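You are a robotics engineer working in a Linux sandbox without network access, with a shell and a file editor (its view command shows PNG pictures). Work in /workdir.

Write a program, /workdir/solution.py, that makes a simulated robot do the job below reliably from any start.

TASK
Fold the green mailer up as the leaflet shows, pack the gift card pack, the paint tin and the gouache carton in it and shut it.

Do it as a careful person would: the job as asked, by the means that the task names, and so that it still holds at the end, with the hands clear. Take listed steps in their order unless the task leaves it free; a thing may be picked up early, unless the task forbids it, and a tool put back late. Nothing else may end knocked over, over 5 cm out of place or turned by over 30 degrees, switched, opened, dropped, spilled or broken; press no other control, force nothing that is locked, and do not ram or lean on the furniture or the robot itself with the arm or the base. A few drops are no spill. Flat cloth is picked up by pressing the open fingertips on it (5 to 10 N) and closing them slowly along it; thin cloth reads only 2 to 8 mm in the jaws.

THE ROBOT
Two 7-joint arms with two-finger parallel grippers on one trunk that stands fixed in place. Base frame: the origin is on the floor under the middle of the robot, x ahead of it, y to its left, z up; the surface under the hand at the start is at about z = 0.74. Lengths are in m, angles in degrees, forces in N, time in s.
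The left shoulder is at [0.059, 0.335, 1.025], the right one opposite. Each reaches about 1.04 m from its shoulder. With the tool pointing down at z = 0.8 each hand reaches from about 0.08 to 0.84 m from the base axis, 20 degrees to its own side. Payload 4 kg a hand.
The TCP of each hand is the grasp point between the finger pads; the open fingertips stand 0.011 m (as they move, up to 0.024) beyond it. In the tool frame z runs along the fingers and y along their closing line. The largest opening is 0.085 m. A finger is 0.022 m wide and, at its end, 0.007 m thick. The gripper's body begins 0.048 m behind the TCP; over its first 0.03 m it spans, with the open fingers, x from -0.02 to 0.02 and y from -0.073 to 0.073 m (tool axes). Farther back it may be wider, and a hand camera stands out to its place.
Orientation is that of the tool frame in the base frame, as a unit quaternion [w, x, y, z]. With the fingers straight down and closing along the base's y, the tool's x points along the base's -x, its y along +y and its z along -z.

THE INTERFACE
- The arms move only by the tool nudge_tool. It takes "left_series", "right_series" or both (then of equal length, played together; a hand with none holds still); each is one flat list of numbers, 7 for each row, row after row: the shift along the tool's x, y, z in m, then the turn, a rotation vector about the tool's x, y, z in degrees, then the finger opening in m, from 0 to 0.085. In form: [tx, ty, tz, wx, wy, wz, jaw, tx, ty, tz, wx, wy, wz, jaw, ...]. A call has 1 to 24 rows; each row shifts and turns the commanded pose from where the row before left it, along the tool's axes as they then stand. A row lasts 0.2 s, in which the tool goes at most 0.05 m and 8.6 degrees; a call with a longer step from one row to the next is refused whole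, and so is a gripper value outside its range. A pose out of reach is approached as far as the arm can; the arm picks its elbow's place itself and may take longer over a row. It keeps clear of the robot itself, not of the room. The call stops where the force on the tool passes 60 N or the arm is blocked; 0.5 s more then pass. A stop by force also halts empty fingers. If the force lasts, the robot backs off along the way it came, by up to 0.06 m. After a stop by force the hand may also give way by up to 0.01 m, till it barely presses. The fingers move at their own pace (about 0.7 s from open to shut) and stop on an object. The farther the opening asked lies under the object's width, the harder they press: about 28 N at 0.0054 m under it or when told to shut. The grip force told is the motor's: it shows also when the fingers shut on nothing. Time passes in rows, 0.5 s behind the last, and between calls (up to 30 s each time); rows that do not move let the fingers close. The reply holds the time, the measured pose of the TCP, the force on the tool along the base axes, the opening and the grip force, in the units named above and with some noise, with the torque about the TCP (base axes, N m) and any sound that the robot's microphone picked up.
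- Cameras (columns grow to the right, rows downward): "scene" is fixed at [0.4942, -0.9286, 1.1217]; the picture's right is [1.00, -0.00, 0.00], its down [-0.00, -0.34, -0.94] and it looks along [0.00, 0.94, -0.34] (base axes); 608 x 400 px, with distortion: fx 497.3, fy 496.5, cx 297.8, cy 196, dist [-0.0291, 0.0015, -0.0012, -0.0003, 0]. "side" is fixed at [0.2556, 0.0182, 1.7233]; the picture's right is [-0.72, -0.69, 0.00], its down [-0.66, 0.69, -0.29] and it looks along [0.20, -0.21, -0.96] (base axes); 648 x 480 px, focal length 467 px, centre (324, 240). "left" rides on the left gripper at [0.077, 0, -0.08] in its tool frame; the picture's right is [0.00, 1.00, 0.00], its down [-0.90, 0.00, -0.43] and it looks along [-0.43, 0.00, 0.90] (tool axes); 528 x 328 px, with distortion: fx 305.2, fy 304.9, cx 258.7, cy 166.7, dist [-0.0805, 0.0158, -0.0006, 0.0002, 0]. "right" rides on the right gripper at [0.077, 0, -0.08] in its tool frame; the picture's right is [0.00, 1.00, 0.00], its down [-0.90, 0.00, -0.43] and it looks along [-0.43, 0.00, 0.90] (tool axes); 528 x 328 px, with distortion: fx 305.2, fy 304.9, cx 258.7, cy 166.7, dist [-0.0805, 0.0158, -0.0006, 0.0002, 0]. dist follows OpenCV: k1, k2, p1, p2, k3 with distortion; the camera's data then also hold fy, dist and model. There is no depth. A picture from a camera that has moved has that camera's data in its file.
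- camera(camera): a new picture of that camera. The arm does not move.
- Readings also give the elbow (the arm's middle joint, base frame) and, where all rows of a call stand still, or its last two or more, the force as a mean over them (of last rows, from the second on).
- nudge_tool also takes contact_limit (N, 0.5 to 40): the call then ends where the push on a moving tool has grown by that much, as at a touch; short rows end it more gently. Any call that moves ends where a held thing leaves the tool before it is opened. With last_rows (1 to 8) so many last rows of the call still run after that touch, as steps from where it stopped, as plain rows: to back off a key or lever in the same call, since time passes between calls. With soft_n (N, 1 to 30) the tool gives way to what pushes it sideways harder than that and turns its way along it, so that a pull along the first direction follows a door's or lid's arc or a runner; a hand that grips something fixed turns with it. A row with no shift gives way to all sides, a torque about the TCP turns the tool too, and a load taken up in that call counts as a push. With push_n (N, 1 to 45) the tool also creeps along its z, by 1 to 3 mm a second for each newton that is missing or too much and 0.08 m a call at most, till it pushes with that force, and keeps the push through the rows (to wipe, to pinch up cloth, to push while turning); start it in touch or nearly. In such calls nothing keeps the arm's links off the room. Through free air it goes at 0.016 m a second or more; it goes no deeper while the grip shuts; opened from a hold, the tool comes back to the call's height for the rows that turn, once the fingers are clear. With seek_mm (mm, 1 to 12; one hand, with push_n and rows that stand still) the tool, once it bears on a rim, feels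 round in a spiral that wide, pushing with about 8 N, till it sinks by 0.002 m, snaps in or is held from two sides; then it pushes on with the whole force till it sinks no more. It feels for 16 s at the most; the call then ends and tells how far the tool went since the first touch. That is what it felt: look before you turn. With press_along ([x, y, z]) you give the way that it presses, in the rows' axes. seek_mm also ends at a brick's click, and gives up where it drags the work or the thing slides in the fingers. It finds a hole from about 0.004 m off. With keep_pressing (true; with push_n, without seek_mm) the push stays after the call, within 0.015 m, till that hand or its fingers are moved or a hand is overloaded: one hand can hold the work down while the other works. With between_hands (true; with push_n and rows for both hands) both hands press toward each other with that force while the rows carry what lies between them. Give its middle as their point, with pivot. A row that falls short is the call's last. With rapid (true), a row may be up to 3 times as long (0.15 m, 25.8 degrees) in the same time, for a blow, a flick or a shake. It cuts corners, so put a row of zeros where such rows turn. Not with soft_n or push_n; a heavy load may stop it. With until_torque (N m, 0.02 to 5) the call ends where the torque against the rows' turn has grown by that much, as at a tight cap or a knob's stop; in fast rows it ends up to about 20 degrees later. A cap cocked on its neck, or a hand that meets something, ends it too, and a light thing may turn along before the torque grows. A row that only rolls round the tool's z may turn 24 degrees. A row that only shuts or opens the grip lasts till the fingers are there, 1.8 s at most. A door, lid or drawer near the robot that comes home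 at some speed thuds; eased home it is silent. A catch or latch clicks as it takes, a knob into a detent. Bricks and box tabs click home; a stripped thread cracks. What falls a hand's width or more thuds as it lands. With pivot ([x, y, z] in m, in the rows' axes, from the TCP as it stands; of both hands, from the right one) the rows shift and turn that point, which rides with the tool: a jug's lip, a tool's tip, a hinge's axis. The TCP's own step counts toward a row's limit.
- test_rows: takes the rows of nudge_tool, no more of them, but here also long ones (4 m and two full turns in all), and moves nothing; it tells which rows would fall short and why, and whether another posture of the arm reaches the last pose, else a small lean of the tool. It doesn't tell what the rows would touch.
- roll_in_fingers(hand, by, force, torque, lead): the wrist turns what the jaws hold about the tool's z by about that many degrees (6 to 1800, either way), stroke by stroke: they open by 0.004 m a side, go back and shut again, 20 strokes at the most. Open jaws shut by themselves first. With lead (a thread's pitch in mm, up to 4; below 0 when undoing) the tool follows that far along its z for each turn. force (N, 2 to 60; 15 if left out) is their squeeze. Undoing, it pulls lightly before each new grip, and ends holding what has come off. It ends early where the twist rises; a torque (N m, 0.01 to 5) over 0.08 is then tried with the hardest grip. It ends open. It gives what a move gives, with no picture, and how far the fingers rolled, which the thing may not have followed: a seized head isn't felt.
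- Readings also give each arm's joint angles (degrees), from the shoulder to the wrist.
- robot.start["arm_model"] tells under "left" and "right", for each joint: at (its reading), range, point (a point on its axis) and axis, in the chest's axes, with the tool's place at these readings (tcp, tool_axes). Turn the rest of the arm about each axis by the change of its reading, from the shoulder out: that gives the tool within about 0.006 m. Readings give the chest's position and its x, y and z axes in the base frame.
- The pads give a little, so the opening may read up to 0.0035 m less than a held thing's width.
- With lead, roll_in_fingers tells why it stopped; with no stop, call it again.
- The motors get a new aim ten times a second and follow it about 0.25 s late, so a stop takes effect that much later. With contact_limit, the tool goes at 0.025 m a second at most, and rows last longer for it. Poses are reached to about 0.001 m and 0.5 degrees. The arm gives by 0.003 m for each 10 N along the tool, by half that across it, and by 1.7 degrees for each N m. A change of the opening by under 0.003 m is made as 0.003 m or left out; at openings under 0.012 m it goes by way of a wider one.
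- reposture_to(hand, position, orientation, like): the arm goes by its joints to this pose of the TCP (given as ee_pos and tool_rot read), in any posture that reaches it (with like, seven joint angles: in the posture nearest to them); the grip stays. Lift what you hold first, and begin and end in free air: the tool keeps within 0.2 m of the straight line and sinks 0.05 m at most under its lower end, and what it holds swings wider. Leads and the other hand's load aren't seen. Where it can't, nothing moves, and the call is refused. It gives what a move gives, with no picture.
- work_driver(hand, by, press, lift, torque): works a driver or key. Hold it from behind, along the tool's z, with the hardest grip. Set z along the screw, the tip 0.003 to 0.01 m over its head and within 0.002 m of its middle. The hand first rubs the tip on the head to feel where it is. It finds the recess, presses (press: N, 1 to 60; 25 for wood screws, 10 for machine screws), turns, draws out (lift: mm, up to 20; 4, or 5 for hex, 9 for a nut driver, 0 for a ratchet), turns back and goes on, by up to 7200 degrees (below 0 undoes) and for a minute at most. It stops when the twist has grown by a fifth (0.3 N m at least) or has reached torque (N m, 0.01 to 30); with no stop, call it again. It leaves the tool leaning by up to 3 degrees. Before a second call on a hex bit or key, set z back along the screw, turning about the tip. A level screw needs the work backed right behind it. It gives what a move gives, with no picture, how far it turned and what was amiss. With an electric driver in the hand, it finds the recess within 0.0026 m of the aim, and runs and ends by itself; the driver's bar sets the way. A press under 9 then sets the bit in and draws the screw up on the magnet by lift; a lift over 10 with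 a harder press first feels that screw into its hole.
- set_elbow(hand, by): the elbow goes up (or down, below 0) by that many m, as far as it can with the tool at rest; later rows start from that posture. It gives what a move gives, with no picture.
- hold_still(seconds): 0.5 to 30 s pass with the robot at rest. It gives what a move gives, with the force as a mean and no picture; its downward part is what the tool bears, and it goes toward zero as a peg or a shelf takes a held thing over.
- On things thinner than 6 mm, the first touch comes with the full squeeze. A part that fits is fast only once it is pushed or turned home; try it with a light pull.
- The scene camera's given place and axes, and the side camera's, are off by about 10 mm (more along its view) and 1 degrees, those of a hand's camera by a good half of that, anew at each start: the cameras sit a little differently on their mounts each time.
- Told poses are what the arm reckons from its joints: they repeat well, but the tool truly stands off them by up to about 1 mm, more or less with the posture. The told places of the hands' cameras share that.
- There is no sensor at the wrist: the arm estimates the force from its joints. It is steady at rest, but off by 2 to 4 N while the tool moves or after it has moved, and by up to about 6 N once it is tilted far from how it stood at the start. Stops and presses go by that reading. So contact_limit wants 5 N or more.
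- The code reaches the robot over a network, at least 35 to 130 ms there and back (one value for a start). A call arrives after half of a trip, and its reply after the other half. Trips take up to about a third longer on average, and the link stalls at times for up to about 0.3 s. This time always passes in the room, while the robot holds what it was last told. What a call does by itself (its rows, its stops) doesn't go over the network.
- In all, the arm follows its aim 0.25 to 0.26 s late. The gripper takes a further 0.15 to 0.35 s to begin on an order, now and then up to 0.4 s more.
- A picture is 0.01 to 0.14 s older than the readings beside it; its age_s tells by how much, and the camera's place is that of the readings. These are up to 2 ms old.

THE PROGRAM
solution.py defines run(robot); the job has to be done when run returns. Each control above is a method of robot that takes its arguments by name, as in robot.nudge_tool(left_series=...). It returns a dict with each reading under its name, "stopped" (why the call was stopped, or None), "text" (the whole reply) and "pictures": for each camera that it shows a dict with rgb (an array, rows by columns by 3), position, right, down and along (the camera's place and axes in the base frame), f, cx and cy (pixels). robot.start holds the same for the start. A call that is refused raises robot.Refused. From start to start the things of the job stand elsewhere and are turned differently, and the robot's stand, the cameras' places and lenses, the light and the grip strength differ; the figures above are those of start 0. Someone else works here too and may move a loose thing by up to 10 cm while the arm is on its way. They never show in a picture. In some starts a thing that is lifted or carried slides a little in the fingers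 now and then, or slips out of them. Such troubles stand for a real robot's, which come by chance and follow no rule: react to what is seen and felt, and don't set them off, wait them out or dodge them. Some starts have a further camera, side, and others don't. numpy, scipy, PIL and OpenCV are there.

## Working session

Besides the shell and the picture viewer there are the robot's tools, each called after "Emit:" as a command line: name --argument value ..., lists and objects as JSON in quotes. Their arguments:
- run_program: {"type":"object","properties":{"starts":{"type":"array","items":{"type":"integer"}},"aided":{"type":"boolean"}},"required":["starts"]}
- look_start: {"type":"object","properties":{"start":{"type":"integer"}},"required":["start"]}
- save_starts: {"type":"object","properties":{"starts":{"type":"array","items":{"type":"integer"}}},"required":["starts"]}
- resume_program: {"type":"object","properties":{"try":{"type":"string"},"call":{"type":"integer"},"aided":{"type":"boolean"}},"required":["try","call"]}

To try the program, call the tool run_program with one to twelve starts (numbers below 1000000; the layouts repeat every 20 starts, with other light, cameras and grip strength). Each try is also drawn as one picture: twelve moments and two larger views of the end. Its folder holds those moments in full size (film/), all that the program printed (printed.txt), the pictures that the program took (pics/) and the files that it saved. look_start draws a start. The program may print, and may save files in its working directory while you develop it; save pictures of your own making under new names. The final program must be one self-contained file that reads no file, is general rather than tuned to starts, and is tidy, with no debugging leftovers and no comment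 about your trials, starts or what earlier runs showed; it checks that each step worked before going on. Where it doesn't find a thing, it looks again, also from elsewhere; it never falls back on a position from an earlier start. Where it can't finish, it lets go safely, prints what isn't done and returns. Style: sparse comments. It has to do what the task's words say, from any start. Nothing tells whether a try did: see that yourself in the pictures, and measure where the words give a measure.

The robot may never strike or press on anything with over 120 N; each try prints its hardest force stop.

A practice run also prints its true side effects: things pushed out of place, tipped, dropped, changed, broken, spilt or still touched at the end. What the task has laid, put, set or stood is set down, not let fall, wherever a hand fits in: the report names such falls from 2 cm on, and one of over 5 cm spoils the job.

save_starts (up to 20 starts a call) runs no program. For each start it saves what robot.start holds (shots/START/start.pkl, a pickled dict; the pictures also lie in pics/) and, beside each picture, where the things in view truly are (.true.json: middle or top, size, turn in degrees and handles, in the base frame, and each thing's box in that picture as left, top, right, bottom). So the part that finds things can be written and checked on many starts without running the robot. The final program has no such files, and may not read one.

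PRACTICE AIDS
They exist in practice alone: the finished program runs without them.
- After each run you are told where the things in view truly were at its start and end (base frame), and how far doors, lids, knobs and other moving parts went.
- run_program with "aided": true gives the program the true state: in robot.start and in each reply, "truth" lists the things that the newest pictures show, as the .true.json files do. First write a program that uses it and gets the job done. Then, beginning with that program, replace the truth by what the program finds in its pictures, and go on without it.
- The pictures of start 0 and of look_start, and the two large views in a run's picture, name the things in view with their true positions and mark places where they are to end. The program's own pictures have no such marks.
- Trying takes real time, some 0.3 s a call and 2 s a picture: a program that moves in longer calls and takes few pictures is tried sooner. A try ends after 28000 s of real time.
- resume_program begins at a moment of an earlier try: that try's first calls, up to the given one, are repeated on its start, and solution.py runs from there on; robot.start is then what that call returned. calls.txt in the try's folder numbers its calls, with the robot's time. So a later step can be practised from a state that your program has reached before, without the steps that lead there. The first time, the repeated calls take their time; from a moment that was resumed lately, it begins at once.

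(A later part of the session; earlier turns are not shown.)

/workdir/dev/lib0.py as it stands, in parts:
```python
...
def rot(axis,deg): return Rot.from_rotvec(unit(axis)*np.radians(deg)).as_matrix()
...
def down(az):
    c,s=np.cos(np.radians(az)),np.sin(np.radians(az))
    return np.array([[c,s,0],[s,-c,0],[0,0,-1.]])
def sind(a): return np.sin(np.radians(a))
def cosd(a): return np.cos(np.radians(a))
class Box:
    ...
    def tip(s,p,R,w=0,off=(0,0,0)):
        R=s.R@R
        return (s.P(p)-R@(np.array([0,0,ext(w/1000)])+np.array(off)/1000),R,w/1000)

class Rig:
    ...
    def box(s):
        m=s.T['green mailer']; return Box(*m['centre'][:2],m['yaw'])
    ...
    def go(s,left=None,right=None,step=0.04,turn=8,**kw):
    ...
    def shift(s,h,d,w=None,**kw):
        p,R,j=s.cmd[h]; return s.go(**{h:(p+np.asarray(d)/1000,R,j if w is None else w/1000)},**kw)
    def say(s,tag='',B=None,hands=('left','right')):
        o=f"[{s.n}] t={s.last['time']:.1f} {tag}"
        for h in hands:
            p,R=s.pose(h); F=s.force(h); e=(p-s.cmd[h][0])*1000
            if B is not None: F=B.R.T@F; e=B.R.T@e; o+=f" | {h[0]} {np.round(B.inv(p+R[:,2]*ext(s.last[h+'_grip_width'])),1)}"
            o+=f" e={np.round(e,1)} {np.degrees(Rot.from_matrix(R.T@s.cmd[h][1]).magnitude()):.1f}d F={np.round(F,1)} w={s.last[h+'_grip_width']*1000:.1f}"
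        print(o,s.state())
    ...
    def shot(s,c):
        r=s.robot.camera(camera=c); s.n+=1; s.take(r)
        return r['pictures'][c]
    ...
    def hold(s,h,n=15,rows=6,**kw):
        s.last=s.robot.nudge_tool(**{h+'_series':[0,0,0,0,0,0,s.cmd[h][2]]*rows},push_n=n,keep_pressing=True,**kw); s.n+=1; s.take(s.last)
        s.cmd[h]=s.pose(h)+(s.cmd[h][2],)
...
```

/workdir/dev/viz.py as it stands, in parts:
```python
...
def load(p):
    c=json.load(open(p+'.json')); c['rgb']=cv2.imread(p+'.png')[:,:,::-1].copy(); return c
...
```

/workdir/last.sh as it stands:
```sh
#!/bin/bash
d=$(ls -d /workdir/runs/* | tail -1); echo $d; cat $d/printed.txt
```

```bash
cd /workdir; ./last.sh | head -16
```

```text
/workdir/runs/014_start4
[1] t=1.8  e=[-0.3  0.1  0. ] 0.2d F=[ 1.  -0.3  0.3] w=50.4 e=[ 0.1 -0.3 -0. ] 0.3d F=[1.8 2.1 2.6] w=80.5 [0.453, -0.18, 0.741] -98.0 0 
[3] t=4.5 held | l [-369.  -105.8  239. ] e=[-0.  -0.4  0.1] 0.0d F=[0.2 1.  0.1] w=50.4 | r [-0.1  0.2  2.6] e=[0. 0. 0.] 0.0d F=[ 0.  -2.3 12.4] w=82.1 [0.453, -0.18, 0.741] -98.0 0 
[4] t=7.5 drag | l [-330.1   32.7  239. ] e=[-0.1 -0.3  0.1] 0.0d F=[0.2 0.8 0.7] w=50.4 | r [0.3 2.9 1.4] e=[ 0.3  2.8 -1.5] 0.6d F=[ 2.2  3.4 10.4] w=82.8 [0.377, -0.137, 0.741] -95.0 0 
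   STOP 5 stopped in row 3 (right hand): the held thing left the tool; the commanded pose is now the measured one
[6] t=8.9 up | l [-330.    32.8  238.9] e=[-0.  -0.2  0. ] 0.0d F=[0.5 0.7 0.8] w=50.4 | r [ 0.1  0.7 52.9] e=[0. 0. 0.] 0.0d F=[-0.1  0.3  0.8] w=0.0 [0.377, -0.137, 0.741] -95.0 0 
[10] t=17.9 held | l [-337.8   -7.2  239.2] e=[-0.  -0.7  0.3] 0.0d F=[ 0.5  0.5 -0.2] w=50.4 | r [-0.2  5.   5.8] e=[0. 0. 0.] 0.0d F=[ 3.9 -3.9 29.8] w=0.0 [0.377, -0.137, 0.741] -95.0 0 
[12] t=23.1 low | l [   0.9 -135.4  -14.2] e=[0.9 0.3 0.6] 0.2d F=[ 0.9 -0.   0.5] w=50.4 | r [-0.2  5.   5.8] e=[0. 0. 0.] 0.2d F=[ 3.7 -3.7 30. ] w=0.0 [0.377, -0.137, 0.741] -95.0 0 
[13] t=24.2 in | l [   0.9 -125.5  -13.9] e=[ 0.9 -0.7  0.9] 0.3d F=[ 1.  -0.3 -0.6] w=50.4 | r [-0.2  5.   5.8] e=[0. 0. 0.] 0.2d F=[ 3.7 -3.8 29.7] w=0.0 [0.377, -0.137, 0.741] -95.0 0 
[14] t=25.4 in | l [   0.6 -125.4   -9.8] e=[ 0.5 -4.7 -1.9] 0.4d F=[ 1.6 -8.4 -5.4] w=49.9 | r [-0.2  5.1  5.8] e=[-0.   0.1  0. ] 0.2d F=[ 3.6 -3.6 29.7] w=0.0 [0.377, -0.137, 0.741] -95.0 0 fw=1.7
[15] t=26.5 5 | l [   1.  -125.3   -3.6] e=[  0.9 -10.4  -5. ] 1.2d F=[  1.5 -13.8  -9.6] w=49.9 | r [-0.2  5.1  5.8] e=[-0.   0.1  0. ] 0.2d F=[ 3.6 -3.6 29.3] w=0.0 [0.377, -0.137, 0.741] -95.0 0 fw=6.7
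[16] t=27.5 15 | l [   0.5 -117.9    8.9] e=[ 0.4 -4.8 -1.2] 0.3d F=[-0.2 -6.6 -2.6] w=50.4 | r [-1.2  9.4  5.5] e=[-1.   4.1 -0.2] 0.8d F=[ 3.1  0.4 30.5] w=0.0 [0.382, -0.137, 0.741] -95.0 0 fw=18.3
[17] t=28.6 30 | l [   0.4 -111.9   21.8] e=[ 0.4 -3.9 -0.4] 0.2d F=[-0.1 -5.9 -1.8] w=50.4 | r [-1.3  9.5  5.5] e=[-1.   4.1 -0.2] 1.0d F=[ 2.7  0.5 29.9] w=0.0 [0.382, -0.137, 0.741] -95.0 0 fw=31.4
[18] t=29.9 back | l [   0.6 -122.2   -2.2] e=[ 0.5 -0.7  0.6] 0.2d F=[-0.8 -0.1  0.5] w=50.4 | r [-1.2  9.4  5.5] e=[-1.   4.1 -0.2] 0.8d F=[ 2.7  0.4 30.1] w=0.0 [0.382, -0.137, 0.741] -95.0 0 fw=11.7
       [0.382, -0.137, 0.741] -95.0 0 fw=11.7
[20] t=33.0 45 | l [   0.1 -104.1   33.1] e=[ 0.  -4.1  0.4] 0.2d F=[-0.6 -5.5 -1. ] w=50.8 | r [-1.3  9.5  5.5] e=[-1.   4.1 -0.2] 1.0d F=[ 2.7  0.7 30. ] w=0.0 [0.382, -0.137, 0.741] -95.0 0 fw=43.6
```

```bash
cd /workdir; ls; ls runs dev v | head -100; cat dev/lib0.py; cat dev/e3.py; cat dev/viz.py
```

```text
dev
last.sh
pics
runs
shots
solution.py
start0
v
dev:
e1.py
e2.py
e3.py
lib0.py
viz.py

runs:
002_start4
003_start4
004_start4
005_start4
006_start4
007_start4
008_start4
009_start4
010_start4
011_start4
012_start4
013_start4
014_start4

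v:
a.png
b.png
m_scene.png
m_side.png
import numpy as np, time, pickle, re
from scipy.spatial.transform import Rotation as Rot, Slerp
np.set_printoptions(suppress=True,linewidth=200)
X,Y,Z=np.eye(3)
TABLE=0.740
def unit(v):
    v=np.asarray(v,float); return v/np.linalg.norm(v)
def quatR(q): return Rot.from_quat([q[1],q[2],q[3],q[0]]).as_matrix()
def rot(axis,deg): return Rot.from_rotvec(unit(axis)*np.radians(deg)).as_matrix()
def ext(w): return 0.011-0.044+np.sqrt(0.0575**2-(0.037-(0.0854-w)/2)**2)
def down(az):
    c,s=np.cos(np.radians(az)),np.sin(np.radians(az))
    return np.array([[c,s,0],[s,-c,0],[0,0,-1.]])
def sind(a): return np.sin(np.radians(a))
def cosd(a): return np.cos(np.radians(a))
class Box:
    def __init__(s,x,y,yaw): s.o=np.array([x,y,TABLE]); s.yaw=yaw; s.R=rot(Z,yaw)
    def P(s,p): return s.o+s.R@(np.asarray(p,float)/1000)
    def inv(s,p): return s.R.T@(p-s.o)*1000
    def tip(s,p,R,w=0,off=(0,0,0)):
        R=s.R@R
        return (s.P(p)-R@(np.array([0,0,ext(w/1000)])+np.array(off)/1000),R,w/1000)

class Rig:
    def __init__(s,robot):
        s.robot=robot; s.last=robot.start; s.cmd={}; s.n=0; s.T={}
        for h in ('left','right'):
            s.cmd[h]=s.pose(h)+(min(0.085,max(0,s.last[h+'_grip_width'])),)
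        s.take(robot.start)
    def take(s,r):
        s.fresh={t['name'].replace('green mailer ',''):t for t in r.get('truth',[]) or []}
        s.T.update(s.fresh)
    def box(s):
        m=s.T['green mailer']; return Box(*m['centre'][:2],m['yaw'])
    def pose(s,h): return np.array(s.last[h+'_ee_pos'],float),quatR(s.last[h+'_tool_rot'])
    def force(s,h): return np.array(s.last[h+'_contact_force'],float)
    def go(s,left=None,right=None,step=0.04,turn=8,**kw):
        way={h:(w if isinstance(w,list) else [w]) for h,w in (('left',left),('right',right)) if w is not None}
        moving=list(way)
        cur={h:s.cmd[h] for h in way}; rows={h:[] for h in way}; ends=[]
        for i in range(max(map(len,way.values()))):
            tg={h:w[min(i,len(w)-1)] for h,w in way.items()}
            n=1
            for h in way:
                n=max(n,int(np.ceil(np.linalg.norm(tg[h][0]-cur[h][0])/step)),int(np.ceil(np.degrees(Rot.from_matrix(cur[h][1].T@tg[h][1]).magnitude())/turn)))
            st=dict(cur)
            for k in range(1,n+1):
                for h in way:
                    p0,R0,j0=st[h]; p1,R1,j1=tg[h]
                    rv=Rot.from_matrix(R0.T@R1).as_rotvec()
                    p=p0+(p1-p0)*k/n; R=R0@Rot.from_rotvec(rv*k/n).as_matrix()
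                    rows[h].append([*(cur[h][1].T@(p-cur[h][0])),*np.degrees(rv/n),j1])
                    cur[h]=(p,R,j1)
                ends.append(dict(cur))
        for a in range(0,len(ends),24):
            b=min(a+24,len(ends))
            s.last=s.robot.nudge_tool(**{h+'_series':[float(x) for r in rows[h][a:b] for x in r] for h in way},**kw)
            s.n+=1; s.take(s.last)
            notes=[l for l in s.last['text'].split('\n') if not re.match(r'(left_|right_|time|chest|stops so far|stopped in|(left|right) joints allow)',l)]
            if notes: print('   NOTE',s.n,notes)
            if s.last['stopped'] or 'out of reach' in s.last['text']:
                if s.last['stopped'] and 'as was asked' not in s.last['stopped']: print('   STOP',s.n,s.last['stopped'])
                for h in (moving if 'as was asked' in (s.last['stopped'] or '') else way): s.cmd[h]=s.pose(h)+(ends[b-1][h][2],)
                return False
            s.cmd.update(ends[b-1])
        return True
    def shift(s,h,d,w=None,**kw):
        p,R,j=s.cmd[h]; return s.go(**{h:(p+np.asarray(d)/1000,R,j if w is None else w/1000)},**kw)
    def say(s,tag='',B=None,hands=('left','right')):
        o=f"[{s.n}] t={s.last['time']:.1f} {tag}"
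        for h in hands:
            p,R=s.pose(h); F=s.force(h); e=(p-s.cmd[h][0])*1000
            if B is not None: F=B.R.T@F; e=B.R.T@e; o+=f" | {h[0]} {np.round(B.inv(p+R[:,2]*ext(s.last[h+'_grip_width'])),1)}"
            o+=f" e={np.round(e,1)} {np.degrees(Rot.from_matrix(R.T@s.cmd[h][1]).magnitude()):.1f}d F={np.round(F,1)} w={s.last[h+'_grip_width']*1000:.1f}"
        print(o,s.state())
    def state(s):
        m=s.T.get('green mailer')
        if not m: return ''
        return f"{m['centre']} {m['yaw']} {m.get('tilt')} "+' '.join(''.join(w[0] for w in k.split())+f"={t['now']}" for k,t in sorted(s.fresh.items()) if 'now' in t and abs(t['now'])>0.5)
    def angles(s): print('      ',s.state())
    def shot(s,c):
        r=s.robot.camera(camera=c); s.n+=1; s.take(r)
        return r['pictures'][c]
    def tipof(s,h,B): return B.inv(s.cmd[h][0]+s.cmd[h][1][:,2]*ext(s.cmd[h][2]))
    def hold(s,h,n=15,rows=6,**kw):
        s.last=s.robot.nudge_tool(**{h+'_series':[0,0,0,0,0,0,s.cmd[h][2]]*rows},push_n=n,keep_pressing=True,**kw); s.n+=1; s.take(s.last)
        s.cmd[h]=s.pose(h)+(s.cmd[h][2],)
    def press(s,h,mm=3,depth=30):
        s.shift(h,(0,0,-depth),contact_limit=6); s.shift(h,(0,0,-mm))
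def run(robot):
    g=Rig(robot); B=g.box()
    g.go(left=(np.array([0.40,0.2,1.0]),down(180),0.05),right=B.tip((0,0,60),down(-90),80)); g.say()
    g.go(right=B.tip((0,0,6),down(-90),80))
    g.hold('right',12); g.say('held',B)
    B2=Box(0.367,-0.13,-90)
    p=g.tipof('right',B)
    g.go(right=B2.tip((0,0,p[2]),down(-90),80),step=0.01,turn=2,push_n=12); g.say('drag',B2)
    g.cmd['right']=g.pose('right')+(0.08,)
    g.shift('right',(0,0,100),w=0); g.shot('right'); g.say('up',B2)
    B=g.box()
    g.go(right=B.tip((0,0,60),down(-180))); g.go(right=B.tip((0,0,60),down(-270)))
    g.go(right=B.tip((0,-5,10),rot(X,-20)@down(-270),0,(-11,0,0))); g.hold('right',30,press_along=(g.cmd['right'][1].T@-Z).tolist()); g.say('held',B)
    T=lambda v,z,t=15:B.tip((0,v,z),rot(X,t)@down(270),50,(-11,0,0))
    g.go(left=T(-130,100)); g.go(left=T(-125,-12)); g.say('low',B)
    g.go(left=T(-114,-12),step=0.004); g.say('in',B)
    g.go(left=T(-110,-5),step=0.004); g.say('in',B)
    for a in (5,15,30,45,60,75,90,105,120):
        r=50
        g.go(left=T(-54-r*cosd(a),r*sind(a)),step=0.005); g.say(a,B)
        if a in(30,60,90,120):
            g.go(left=T(-54-r*cosd(a-50)-10,max(0,r*sind(a-50))),step=0.01); g.say('back',B)
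            g.go(left=g.cmd['left']); g.angles()
    g.shot('scene'); g.shot('right'); g.shot('left')
    robot.hold_still(seconds=20); g.shot('left'); g.angles()
import cv2,json,numpy as np
def load(p):
    c=json.load(open(p+'.json')); c['rgb']=cv2.imread(p+'.png')[:,:,::-1].copy(); return c
def project(c,P):
    P=np.asarray(P,float); d=P-np.array(c['position'])
    z=d@np.array(c['along']); x=d@np.array(c['right'])/z; y=d@np.array(c['down'])/z
    k1,k2,p1,p2,k3=c.get('dist',[0]*5); r2=x*x+y*y; k=1+k1*r2+k2*r2**2+k3*r2**3
    xd=x*k+2*p1*x*y+p2*(r2+2*x*x); yd=y*k+p1*(r2+2*y*y)+2*p2*x*y
    return np.stack([c['f']*xd+c['cx'],c.get('fy',c['f'])*yd+c['cy']],-1)
def rect(c,o,yaw,z,ur=(-.24,.24),vr=(-.14,.30),res=0.0004):
    u,v=np.meshgrid(np.arange(ur[0],ur[1],res),np.arange(vr[1],vr[0],-res))
    a=np.radians(yaw); P=np.stack([o[0]+u*np.cos(a)-v*np.sin(a),o[1]+u*np.sin(a)+v*np.cos(a),u*0+z],-1)
    q=project(c,P).astype(np.float32)
    return cv2.remap(c['rgb'],q[...,0],q[...,1],cv2.INTER_CUBIC)
```

View /workdir/start0/pics/000_side.png

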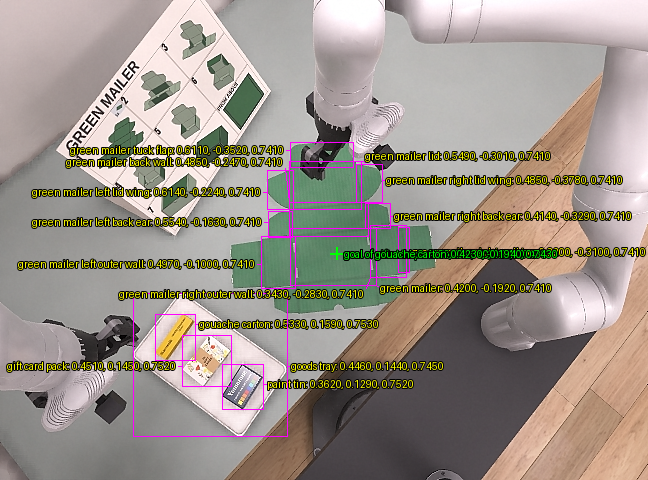

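```bash
cd /workdir; ls runs/014_start4 runs/014_start4/pics runs/014_start4/film; cat runs/014_start4/printed.txt | cut -c1-260; cat runs/014_start4/calls.txt | cut -c1-150 | head -50; ls pics; python3 -c "
import json
t=json.load(open('shots/4/pics/000_side.true.json'))
for x in (t if isinstance(t,list) else t.get('things',t)): print(x)
"
```

```text
runs/014_start4:
calls.txt
film
film.png
pics
printed.txt
solution.py

runs/014_start4/film:
00_0s.png
01_8s.png
02_15s.png
03_21s.png
04_27s.png
05_33s.png
06_33s.png
07_40s.png
08_46s.png
09_50s.png
10_71s.png
11_71s.png

runs/014_start4/pics:
000_left.json
000_left.png
000_right.json
000_right.png
000_scene.json
000_scene.png
000_side.json
000_side.png
007_right.json
007_right.png
039_scene.json
039_scene.png
040_right.json
040_right.png
041_left.json
041_left.png
044_left.json
044_left.png
[1] t=1.8  e=[-0.3  0.1  0. ] 0.2d F=[ 1.  -0.3  0.3] w=50.4 e=[ 0.1 -0.3 -0. ] 0.3d F=[1.8 2.1 2.6] w=80.5 [0.453, -0.18, 0.741] -98.0 0 
[3] t=4.5 held | l [-369.  -105.8  239. ] e=[-0.  -0.4  0.1] 0.0d F=[0.2 1.  0.1] w=50.4 | r [-0.1  0.2  2.6] e=[0. 0. 0.] 0.0d F=[ 0.  -2.3 12.4] w=82.1 [0.453, -0.18, 0.741] -98.0 0 
[4] t=7.5 drag | l [-330.1   32.7  239. ] e=[-0.1 -0.3  0.1] 0.0d F=[0.2 0.8 0.7] w=50.4 | r [0.3 2.9 1.4] e=[ 0.3  2.8 -1.5] 0.6d F=[ 2.2  3.4 10.4] w=82.8 [0.377, -0.137, 0.741] -95.0 0 
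   STOP 5 stopped in row 3 (right hand): the held thing left the tool; the commanded pose is now the measured one
[6] t=8.9 up | l [-330.    32.8  238.9] e=[-0.  -0.2  0. ] 0.0d F=[0.5 0.7 0.8] w=50.4 | r [ 0.1  0.7 52.9] e=[0. 0. 0.] 0.0d F=[-0.1  0.3  0.8] w=0.0 [0.377, -0.137, 0.741] -95.0 0 
[10] t=17.9 held | l [-337.8   -7.2  239.2] e=[-0.  -0.7  0.3] 0.0d F=[ 0.5  0.5 -0.2] w=50.4 | r [-0.2  5.   5.8] e=[0. 0. 0.] 0.0d F=[ 3.9 -3.9 29.8] w=0.0 [0.377, -0.137, 0.741] -95.0 0 
[12] t=23.1 low | l [   0.9 -135.4  -14.2] e=[0.9 0.3 0.6] 0.2d F=[ 0.9 -0.   0.5] w=50.4 | r [-0.2  5.   5.8] e=[0. 0. 0.] 0.2d F=[ 3.7 -3.7 30. ] w=0.0 [0.377, -0.137, 0.741] -95.0 0 
[13] t=24.2 in | l [   0.9 -125.5  -13.9] e=[ 0.9 -0.7  0.9] 0.3d F=[ 1.  -0.3 -0.6] w=50.4 | r [-0.2  5.   5.8] e=[0. 0. 0.] 0.2d F=[ 3.7 -3.8 29.7] w=0.0 [0.377, -0.137, 0.741] -95.0 0 
[14] t=25.4 in | l [   0.6 -125.4   -9.8] e=[ 0.5 -4.7 -1.9] 0.4d F=[ 1.6 -8.4 -5.4] w=49.9 | r [-0.2  5.1  5.8] e=[-0.   0.1  0. ] 0.2d F=[ 3.6 -3.6 29.7] w=0.0 [0.377, -0.137, 0.741] -95.0 0 fw=1.7
[15] t=26.5 5 | l [   1.  -125.3   -3.6] e=[  0.9 -10.4  -5. ] 1.2d F=[  1.5 -13.8  -9.6] w=49.9 | r [-0.2  5.1  5.8] e=[-0.   0.1  0. ] 0.2d F=[ 3.6 -3.6 29.3] w=0.0 [0.377, -0.137, 0.741] -95.0 0 fw=6.7
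[16] t=27.5 15 | l [   0.5 -117.9    8.9] e=[ 0.4 -4.8 -1.2] 0.3d F=[-0.2 -6.6 -2.6] w=50.4 | r [-1.2  9.4  5.5] e=[-1.   4.1 -0.2] 0.8d F=[ 3.1  0.4 30.5] w=0.0 [0.382, -0.137, 0.741] -95.0 0 fw=18.3
[17] t=28.6 30 | l [   0.4 -111.9   21.8] e=[ 0.4 -3.9 -0.4] 0.2d F=[-0.1 -5.9 -1.8] w=50.4 | r [-1.3  9.5  5.5] e=[-1.   4.1 -0.2] 1.0d F=[ 2.7  0.5 29.9] w=0.0 [0.382, -0.137, 0.741] -95.0 0 fw=31.4
[18] t=29.9 back | l [   0.6 -122.2   -2.2] e=[ 0.5 -0.7  0.6] 0.2d F=[-0.8 -0.1  0.5] w=50.4 | r [-1.2  9.4  5.5] e=[-1.   4.1 -0.2] 0.8d F=[ 2.7  0.4 30.1] w=0.0 [0.382, -0.137, 0.741] -95.0 0 fw=11.7
       [0.382, -0.137, 0.741] -95.0 0 fw=11.7
[20] t=33.0 45 | l [   0.1 -104.1   33.1] e=[ 0.  -4.1  0.4] 0.2d F=[-0.6 -5.5 -1. ] w=50.8 | r [-1.3  9.5  5.5] e=[-1.   4.1 -0.2] 1.0d F=[ 2.7  0.7 30. ] w=0.0 [0.382, -0.137, 0.741] -95.0 0 fw=43.6
[21] t=34.2 60 | l [  1.1 -92.4  41.9] e=[ 1.  -2.7  1.4] 0.2d F=[-0.1 -3.5 -1.3] w=50.4 | r [-1.3  9.5  5.5] e=[-1.   4.1 -0.2] 1.0d F=[ 2.8  0.6 29.9] w=0.0 [0.382, -0.137, 0.741] -95.0 0 fw=57.4
[22] t=35.7 back | l [   0.1 -124.8    6.4] e=[ 0.1 -0.9  0.5] 0.2d F=[-0.1  0.8  0.1] w=50.4 | r [-1.2  9.4  5.5] e=[-1.   4.1 -0.2] 0.8d F=[ 2.6  0.6 30.6] w=0.0 [0.382, -0.137, 0.741] -95.0 0 fw=25.6
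       [0.382, -0.137, 0.741] -95.0 0 fw=25.6
[24] t=39.6 75 | l [  0.5 -79.9  45.3] e=[ 0.4 -2.3 -0.2] 0.2d F=[ 0.7 -2.6 -3.1] w=50.4 | r [-1.3  9.4  5.5] e=[-1.   4.1 -0.2] 0.9d F=[ 2.7  0.6 30. ] w=0.0 [0.382, -0.137, 0.741] -95.0 0 fw=69.8
[25] t=40.8 90 | l [  0.4 -66.7  48.8] e=[ 0.4 -2.   1.6] 0.1d F=[-0.1 -3.3  0.3] w=50.4 | r [-1.3  9.5  5.5] e=[-1.   4.1 -0.2] 1.0d F=[ 2.7  0.7 30. ] w=0.0 [0.382, -0.137, 0.741] -95.0 0 fw=83.8
[26] t=42.5 back | l [   0.3 -113.5   29.2] e=[ 0.3 -0.6 -0.1] 0.2d F=[1.5 0.2 1. ] w=50.4 | r [-1.3  9.4  5.5] e=[-1.   4.1 -0.2] 0.9d F=[ 2.7  0.6 30.2] w=0.0 [0.382, -0.137, 0.741] -95.0 0 fw=39.6
       [0.382, -0.137, 0.741] -95.0 0 fw=39.6
[28] t=46.4 105 | l [  0.5 -54.2  44.7] e=[ 0.4 -2.4 -0.8] 0.2d F=[ 1.6 -3.5 -2.8] w=50.4 | r [-1.3  9.5  5.5] e=[-1.   4.1 -0.2] 1.0d F=[ 2.7  0.6 30. ] w=0.0 [0.382, -0.137, 0.741] -95.0 0 fw=98.8
[29] t=47.5 120 | l [  0.3 -41.9  41.9] e=[ 0.2 -2.3  1.4] 0.2d F=[ 0.7 -2.7  0.6] w=50.4 | r [-1.3  9.5  5.5] e=[-1.   4.1 -0.2] 1.0d F=[ 2.7  0.5 30.2] w=0.0 [0.382, -0.137, 0.741] -95.0 0 fw=114.1
[30] t=49.3 back | l [  0.1 -92.4  45.1] e=[ 0.  -0.8  0.9] 0.3d F=[ 0.5  1.4 -1.1] w=50.4 | r [-1.3  9.4  5.5] e=[-1.   4.1 -0.2] 0.9d F=[ 2.6  0.6 30.2] w=0.0 [0.382, -0.137, 0.741] -95.0 0 fw=58.6
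       [0.382, -0.137, 0.741] -95.0 0 fw=58.5
       [0.382, -0.136, 0.741] -95.0 0 fw=58.6
1 1.8 s nudge_tool
2 2.7 s nudge_tool
3 4.5 s nudge_tool
4 7.5 s nudge_tool
5 8.9 s nudge_tool
6 9.0 s camera
7 11.9 s nudge_tool
8 14.9 s nudge_tool
9 16.1 s nudge_tool
10 17.9 s nudge_tool
11 21.2 s nudge_tool
12 23.1 s nudge_tool
13 24.2 s nudge_tool
14 25.4 s nudge_tool
15 26.5 s nudge_tool
16 27.5 s nudge_tool
17 28.6 s nudge_tool
18 29.9 s nudge_tool
19 30.7 s nudge_tool
20 33.0 s nudge_tool
21 34.2 s nudge_tool
22 35.7 s nudge_tool
23 36.5 s nudge_tool
24 39.6 s nudge_tool
25 40.8 s nudge_tool
26 42.5 s nudge_tool
27 43.2 s nudge_tool
28 46.4 s nudge_tool
29 47.5 s nudge_tool
30 49.3 s nudge_tool
31 50.0 s nudge_tool
32 50.1 s camera
33 50.1 s camera
34 50.2 s camera
35 70.7 s hold_still
36 70.8 s camera
{'name': 'green mailer', 'centre': [0.453, -0.18, 0.741], 'size': [0.176, 0.108, 0.003], 'yaw': -98.0, 'tilt': 0, 'foot_top_z': [0.74, 0.743], 'box': [335, 198, 431, 272]}
{'name': 'gift card pack', 'centre': [0.484, 0.228, 0.752], 'size': [0.085, 0.054, 0.016], 'yaw': -92.0, 'tilt': 0, 'foot_top_z': [0.744, 0.76], 'box': [180, 299, 232, 345]}
{'name': 'green mailer inside', 'top': [0.457, -0.181, 0.743], 'size': [0.132, 0.081], 'yaw': -98.0}
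{'name': 'paint tin', 'centre': [0.394, 0.227, 0.752], 'size': [0.072, 0.05, 0.017], 'yaw': -87.0, 'tilt': 0, 'foot_top_z': [0.744, 0.761], 'box': [205, 339, 251, 382]}
{'name': 'gouache carton', 'centre': [0.567, 0.228, 0.753], 'size': [0.092, 0.026, 0.019], 'yaw': -88.0, 'tilt': 0, 'foot_top_z': [0.744, 0.763], 'box': [163, 269, 211, 306]}
{'name': 'green mailer back wall', 'centre': [0.538, -0.192, 0.741], 'moves': 'turns', 'axis': [-0.14, -0.99, 0.0], 'pivot': [0.507, -0.188, 0.741], 'now': -0.0, 'shut_open': [90.0, 0.0], 'box': [324, 176, 405, 228]}
{'name': 'green mailer left back ear', 'centre': [0.551, -0.084, 0.741], 'handles': [[0.55, -0.065, 0.741]], 'moves': 'turns', 'axis': [0.99, -0.14, 0.0], 'pivot': [0.55, -0.108, 0.741], 'now': 0.0, 'shut_open': [90.0, 0.0], 'box': [307, 205, 336, 235]}
{'name': 'goods tray', 'centre': [0.479, 0.228, 0.745], 'size': [0.16, 0.28, 0.011], 'yaw': -90.0, 'tilt': 0, 'foot_top_z': [0.74, 0.751], 'box': [145, 250, 276, 407]}
{'name': 'green mailer left outer wall', 'centre': [0.469, -0.061, 0.741], 'moves': 'turns', 'axis': [0.99, -0.14, 0.0], 'pivot': [0.465, -0.093, 0.741], 'now': -0.0, 'shut_open': [90.0, 0.0], 'box': [308, 229, 357, 285]}
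{'name': 'green mailer lid', 'centre': [0.621, -0.203, 0.741], 'moves': 'turns', 'axis': [-0.14, -0.99, 0.0], 'pivot': [0.569, -0.196, 0.741], 'now': -0.0, 'shut_open': [90.0, 0.0], 'box': [308, 142, 389, 203]}
{'name': 'green mailer left lid wing', 'centre': [0.635, -0.104, 0.741], 'handles': [[0.648, -0.083, 0.741]], 'moves': 'turns', 'axis': [0.99, -0.14, 0.0], 'pivot': [0.63, -0.127, 0.741], 'now': 0.0, 'shut_open': [90.0, 0.0], 'box': [291, 168, 327, 204]}
{'name': 'green mailer left wall top', 'centre': [0.474, -0.027, 0.741], 'moves': 'turns', 'axis': [0.99, -0.14, 0.0], 'pivot': [0.474, -0.03, 0.741], 'now': 0.0, 'shut_open': [90.0, 0.0], 'box': [306, 241, 329, 284]}
{'name': 'green mailer right back ear', 'centre': [0.522, -0.299, 0.741], 'handles': [[0.515, -0.317, 0.741]], 'moves': 'turns', 'axis': [-0.99, 0.14, 0.0], 'pivot': [0.527, -0.276, 0.741], 'now': 0.0, 'shut_open': [90.0, 0.0], 'box': [393, 173, 423, 198]}
{'name': 'green mailer front wall', 'centre': [0.369, -0.169, 0.741], 'moves': 'turns', 'axis': [0.14, 0.99, 0.0], 'pivot': [0.4, -0.173, 0.741], 'now': 0.0, 'shut_open': [90.0, 0.0], 'box': [358, 240, 444, 298]}
{'name': 'green mailer left inner wall', 'centre': [0.479, 0.007, 0.741], 'handles': [[0.482, 0.03, 0.741]], 'moves': 'turns', 'axis': [0.99, -0.14, 0.0], 'pivot': [0.475, -0.024, 0.741], 'now': 0.0, 'shut_open': [90.0, 0.0], 'box': [280, 242, 326, 295]}
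{'name': 'green mailer left front ear', 'centre': [0.385, -0.061, 0.741], 'handles': [[0.391, -0.044, 0.741]], 'moves': 'turns', 'axis': [0.99, -0.14, 0.0], 'pivot': [0.379, -0.084, 0.741], 'now': -0.0, 'shut_open': [90.0, 0.0], 'box': [338, 273, 372, 301]}
```

View /workdir/runs/014_start4/film.png

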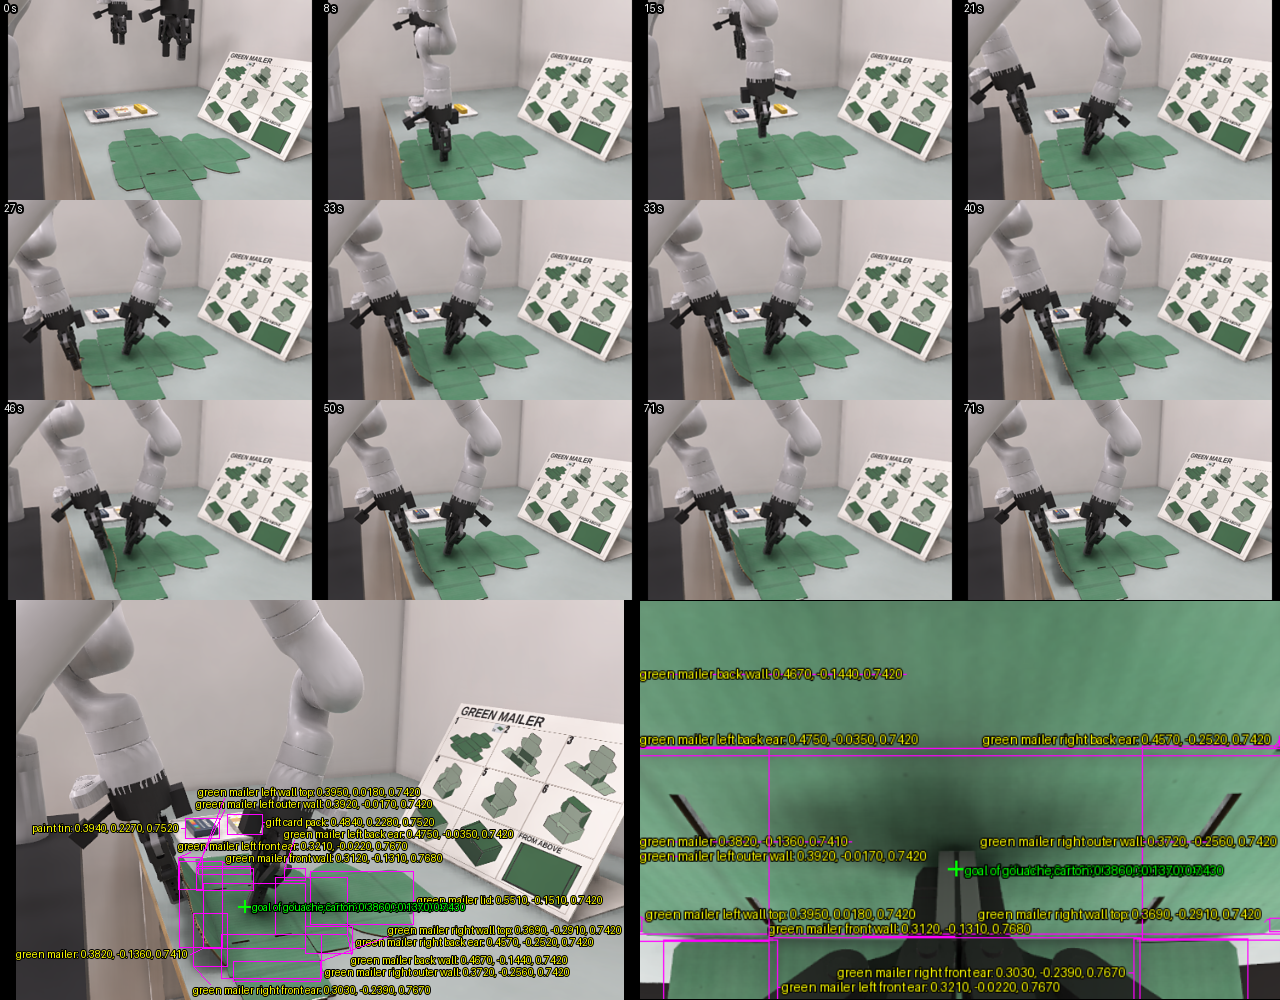

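```bash
cd /workdir; cat > dev/e4.py <<'EOF'
def run(robot):
    g=Rig(robot); g.shot('side'); B=g.box()
    g.say('start',B)
    T=lambda v,z,t=15:B.tip((0,v,z),rot(X,t)@down(270),50,(-11,0,0))
    r=50
    A=lambda a,t=15,r=50:T(-54-r*cosd(a),r*sind(a),t)
    def back(a,tag):
        g.go(left=A(a,r=56),step=0.01); g.go(left=g.cmd['left']); g.say(tag,B,('left',))
    back(45,'rest after 114')
    g.go(left=[A(a) for a in (70,90,105,120)],step=0.01); g.say('120',B,('left',))
    robot.hold_still(seconds=25)
    g.go(left=[A(a) for a in (105,90,70)],step=0.01); back(45,'rest after dwell')
    for i in range(3):
        g.go(left=[A(a) for a in (70,90,105,120,105,90,70)],step=0.02)
    back(45,'rest after 3 more')
    g.shift('right',(0,0,15))
    g.go(right=B.tip((0,50,15),rot(X,-25)@down(-270),0,(-11,0,0))); g.hold('right',25,press_along=(g.cmd['right'][1].T@-Z).tolist()); g.say('held',B)
    g.shot('side'); B=g.box()
    for top in (140,155,170,178):
        g.go(left=[A(a,r=50 if a<130 else 44) for a in list(range(60,top,15))+[top]],step=0.01); g.go(left=g.cmd['left']); g.say(top,B)
        if top==178: g.shot('scene')
        g.go(left=[A(a,r=50 if a<130 else 44) for a in range(top-15,70,-15)],step=0.01); back(55,'rest')
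EOF
cat dev/lib0.py dev/e4.py > solution.py
```

```text
(no output)
```

Emit:
resume_program --try "runs/014_start4" --call 31 --aided true

```text
start 4: the program ran to its end; ended at 131 s after 38 calls; force stops 0; side effects: mailer is still touched; picture: runs/015_start4/film.png
truly, at the start (base frame, m): green mailer middle [0.453, -0.18, 0.741], turned -98.0 degrees; gift card pack middle [0.484, 0.228, 0.752], turned -92.0 degrees; green mailer inside top [0.457, -0.181, 0.743], turned -98.0 degrees; paint tin middle [0.394, 0.227, 0.752], turned -87.0 degrees; gouache carton middle [0.567, 0.228, 0.753], turned -88.0 degrees; green mailer back wall middle [0.538, -0.192, 0.741], turned to -0.0 degrees (shut 90.0, open 0.0); green mailer left back ear middle [0.551, -0.084, 0.741], turned to 0.0 degrees (shut 90.0, open 0.0); goods tray middle [0.479, 0.228, 0.745], turned -90.0 degrees; green mailer left outer wall middle [0.469, -0.061, 0.741], turned to -0.0 degrees (shut 90.0, open 0.0); green mailer lid middle [0.621, -0.203, 0.741], turned to -0.0 degrees (shut 90.0, open 0.0); green mailer left lid wing middle [0.635, -0.104, 0.741], turned to 0.0 degrees (shut 90.0, open 0.0); green mailer left wall top middle [0.474, -0.027, 0.741], turned to 0.0 degrees (shut 90.0, open 0.0); green mailer right back ear middle [0.522, -0.299, 0.741], turned to 0.0 degrees (shut 90.0, open 0.0); green mailer front wall middle [0.369, -0.169, 0.741], turned to 0.0 degrees (shut 90.0, open 0.0); green mailer left inner wall middle [0.479, 0.007, 0.741], turned to 0.0 degrees (shut 90.0, open 0.0); green mailer left front ear middle [0.385, -0.061, 0.741], turned to -0.0 degrees (shut 90.0, open 0.0)
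truly, at the end (base frame, m): green mailer middle [0.425, -0.14, 0.741], turned -95.0 degrees; gift card pack middle [0.484, 0.228, 0.752], turned -92.0 degrees; green mailer inside top [0.429, -0.14, 0.743], turned -95.0 degrees; paint tin middle [0.394, 0.227, 0.752], turned -87.0 degrees; gouache carton middle [0.567, 0.228, 0.753], turned -88.0 degrees; green mailer front wall middle [0.373, -0.136, 0.773], turned to 92.7 degrees (shut 90.0, open 0.0); green mailer back wall middle [0.511, -0.147, 0.742], turned to 0.0 degrees (shut 90.0, open 0.0); green mailer left front ear middle [0.366, -0.031, 0.772], turned to -39.7 degrees (shut 90.0, open 0.0); green mailer right front ear middle [0.349, -0.237, 0.772], turned to -39.7 degrees (shut 90.0, open 0.0); green mailer right outer wall middle [0.415, -0.26, 0.742], turned to 0.1 degrees (shut 90.0, open 0.0); green mailer left outer wall middle [0.435, -0.02, 0.742], turned to 0.1 degrees (shut 90.0, open 0.0); green mailer right back ear middle [0.5, -0.255, 0.742], turned to 0.1 degrees (shut 90.0, open 0.0); green mailer left back ear middle [0.518, -0.039, 0.742], turned to 0.1 degrees (shut 90.0, open 0.0); green mailer lid middle [0.594, -0.154, 0.742], turned to -0.0 degrees (shut 90.0, open 0.0); green mailer right wall top middle [0.412, -0.294, 0.742], turned to 0.0 degrees (shut 90.0, open 0.0); green mailer left wall top middle [0.438, 0.014, 0.742], turned to -0.0 degrees (shut 90.0, open 0.0)
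truly, parts that move: green mailer back wall turns from 90 (shut) to 0 (open) degrees: -0 at the start, -0 to -0 on the way, 0 at the end; green mailer left back ear turns from 90 (shut) to 0 (open) degrees: 0 at the start, 0 to 0.1 on the way, 0.1 at the end; green mailer left outer wall turns from 90 (shut) to 0 (open) degrees: -0 at the start, -0 to 0.1 on the way, 0.1 at the end; green mailer lid turns from 90 (shut) to 0 (open) degrees: -0 at the start, -0 to -0 on the way, -0 at the end; green mailer left lid wing turns from 90 (shut) to 0 (open) degrees: 0 at the start, 0 to 0 on the way, 0 at the end; green mailer left wall top turns from 90 (shut) to 0 (open) degrees: 0 at the start, 0 to 0 on the way, -0 at the end; green mailer right back ear turns from 90 (shut) to 0 (open) degrees: 0 at the start, 0 to 0.1 on the way, 0.1 at the end; green mailer front wall turns from 90 (shut) to 0 (open) degrees: 0 at the start, 0 to 161.1 on the way, 92.7 at the end
0.3  0.2] 0.1d F=[ 1.3  1.8 -0.2] w=50.4 [0.382, -0.137, 0.741] -95.0 0 fw=56.1
[4] t=54.1 120 | l [  0.1 -40.4  39.5] e=[ 0.1 -0.7 -1. ] 0.3d F=[ 1.8 -3.7  0. ] w=50.4 [0.382, -0.137, 0.741] -95.0 0 fw=122.1
[7] t=83.5 rest after dwell | l [   0.5 -103.8   36.7] e=[ 0.4  0.4 -0.1] 0.2d F=[ 0.7  1.  -0.6] w=50.4 [0.382, -0.136, 0.741] -95.0 0 fw=72.5
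[12] t=92.3 rest after 3 more | l [   0.2 -104.4   35.8] e=[ 0.2 -0.1 -1. ] 0.2d F=[-0.3  1.3 -0.3] w=50.4 [0.382, -0.136, 0.741] -95.0 0 fw=72.5
[15] t=95.8 held | l [   0.1 -104.6   35.8] e=[ 0.1 -0.3 -1. ] 0.2d F=[ 0.2  1.4 -0.3] w=50.4 | r [-1.  51.4  7.1] e=[0. 0. 0.] 0.0d F=[ -0.5 -10.2  25.5] w=0.0 [0.422, -0.139, 0.741] -95.0 0 fw=72.0
[18] t=100.5 140 | l [ -0.  -31.   27.6] e=[-0.  -0.1  2. ] 0.2d F=[-0.4 -3.5  6.9] w=50.8 | r [ 0.7 13.5  7. ] e=[0. 2. 0.] 0.4d F=[-1.6 -5.9 25.1] w=0.0 [0.424, -0.14, 0.741] -95.0 0 fw=138.4 lfe=-7.0 rfe=-7.0
[21] t=104.6 rest | l [  0.3 -96.4  41.6] e=[ 0.3  0.4 -1.5] 0.2d F=[ 1.1  1.5 -1.5] w=50.4 [0.424, -0.14, 0.741] -95.0 0 fw=77.2 lfe=-1.1 rfe=-1.1
[23] t=108.7 155 | l [  1.1 -25.9  22.4] e=[ 1.1 -1.2  6.2] 0.4d F=[-2.6 -6.9 14. ] w=52.0 | r [ 0.8 14.6  7.1] e=[0.1 3.  0.1] 0.6d F=[-0.4 -4.1 24.5] w=0.0 [0.425, -0.14, 0.741] -95.0 0 fw=146.9 lfe=-27.4 rfe=-27.4
   STOP 24 stopped in row 5 (left hand): the held thing left the tool; the commanded pose is now the measured one
[26] t=112.6 rest | l [  0.1 -96.6  42.7] e=[ 0.1  0.1 -0.3] 0.2d F=[ 0.9 -0.2 -1.3] w=49.9 [0.425, -0.14, 0.741] -95.0 0 fw=82.1 lfe=-9.9 rfe=-9.9
[28] t=117.6 170 | l [  0.3 -22.6  13. ] e=[ 0.3 -1.3  8. ] 0.4d F=[-3.3 -6.  15.4] w=51.5 | r [ 0.8 14.8  7.1] e=[0.1 3.2 0.1] 0.6d F=[-0.6 -3.9 24.5] w=0.0 [0.425, -0.14, 0.741] -95.0 0 fw=160.0 lfe=-73.9 rfe=-73.9
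   STOP 29 stopped in row 6 (left hand): the held thing left the tool; the commanded pose is now the measured one
[31] t=121.8 rest | l [ -0.3 -96.5  42.7] e=[-0.2  0.3 -0.3] 0.4d F=[ 0.2  1.2 -1.3] w=49.9 [0.425, -0.14, 0.741] -95.0 0 fw=89.2 lfe=-35.5 rfe=-35.5
[33] t=126.3 178 | l [  0.8 -22.5  12. ] e=[ 1.  -2.  12.8] 1.0d F=[-4.5 -9.8 21.1] w=52.4 | r [ 0.9 14.9  7.1] e=[0.2 3.3 0.1] 0.6d F=[-0.3 -3.4 24.2] w=0.0 [0.425, -0.14, 0.741] -95.0 0 fw=161.1 lfe=-77.7 rfe=-77.7
   STOP 35 stopped in row 7 (left hand): the held thing left the tool; the commanded pose is now the measured one
[37] t=130.7 rest | l [ -0.4 -96.7  43.3] e=[-0.4 -0.   0.3] 0.2d F=[ 1.1  1.6 -1.1] w=49.9 [0.425, -0.14, 0.741] -95.0 0 fw=92.7 lfe=-39.7 rfe=-39.7
```

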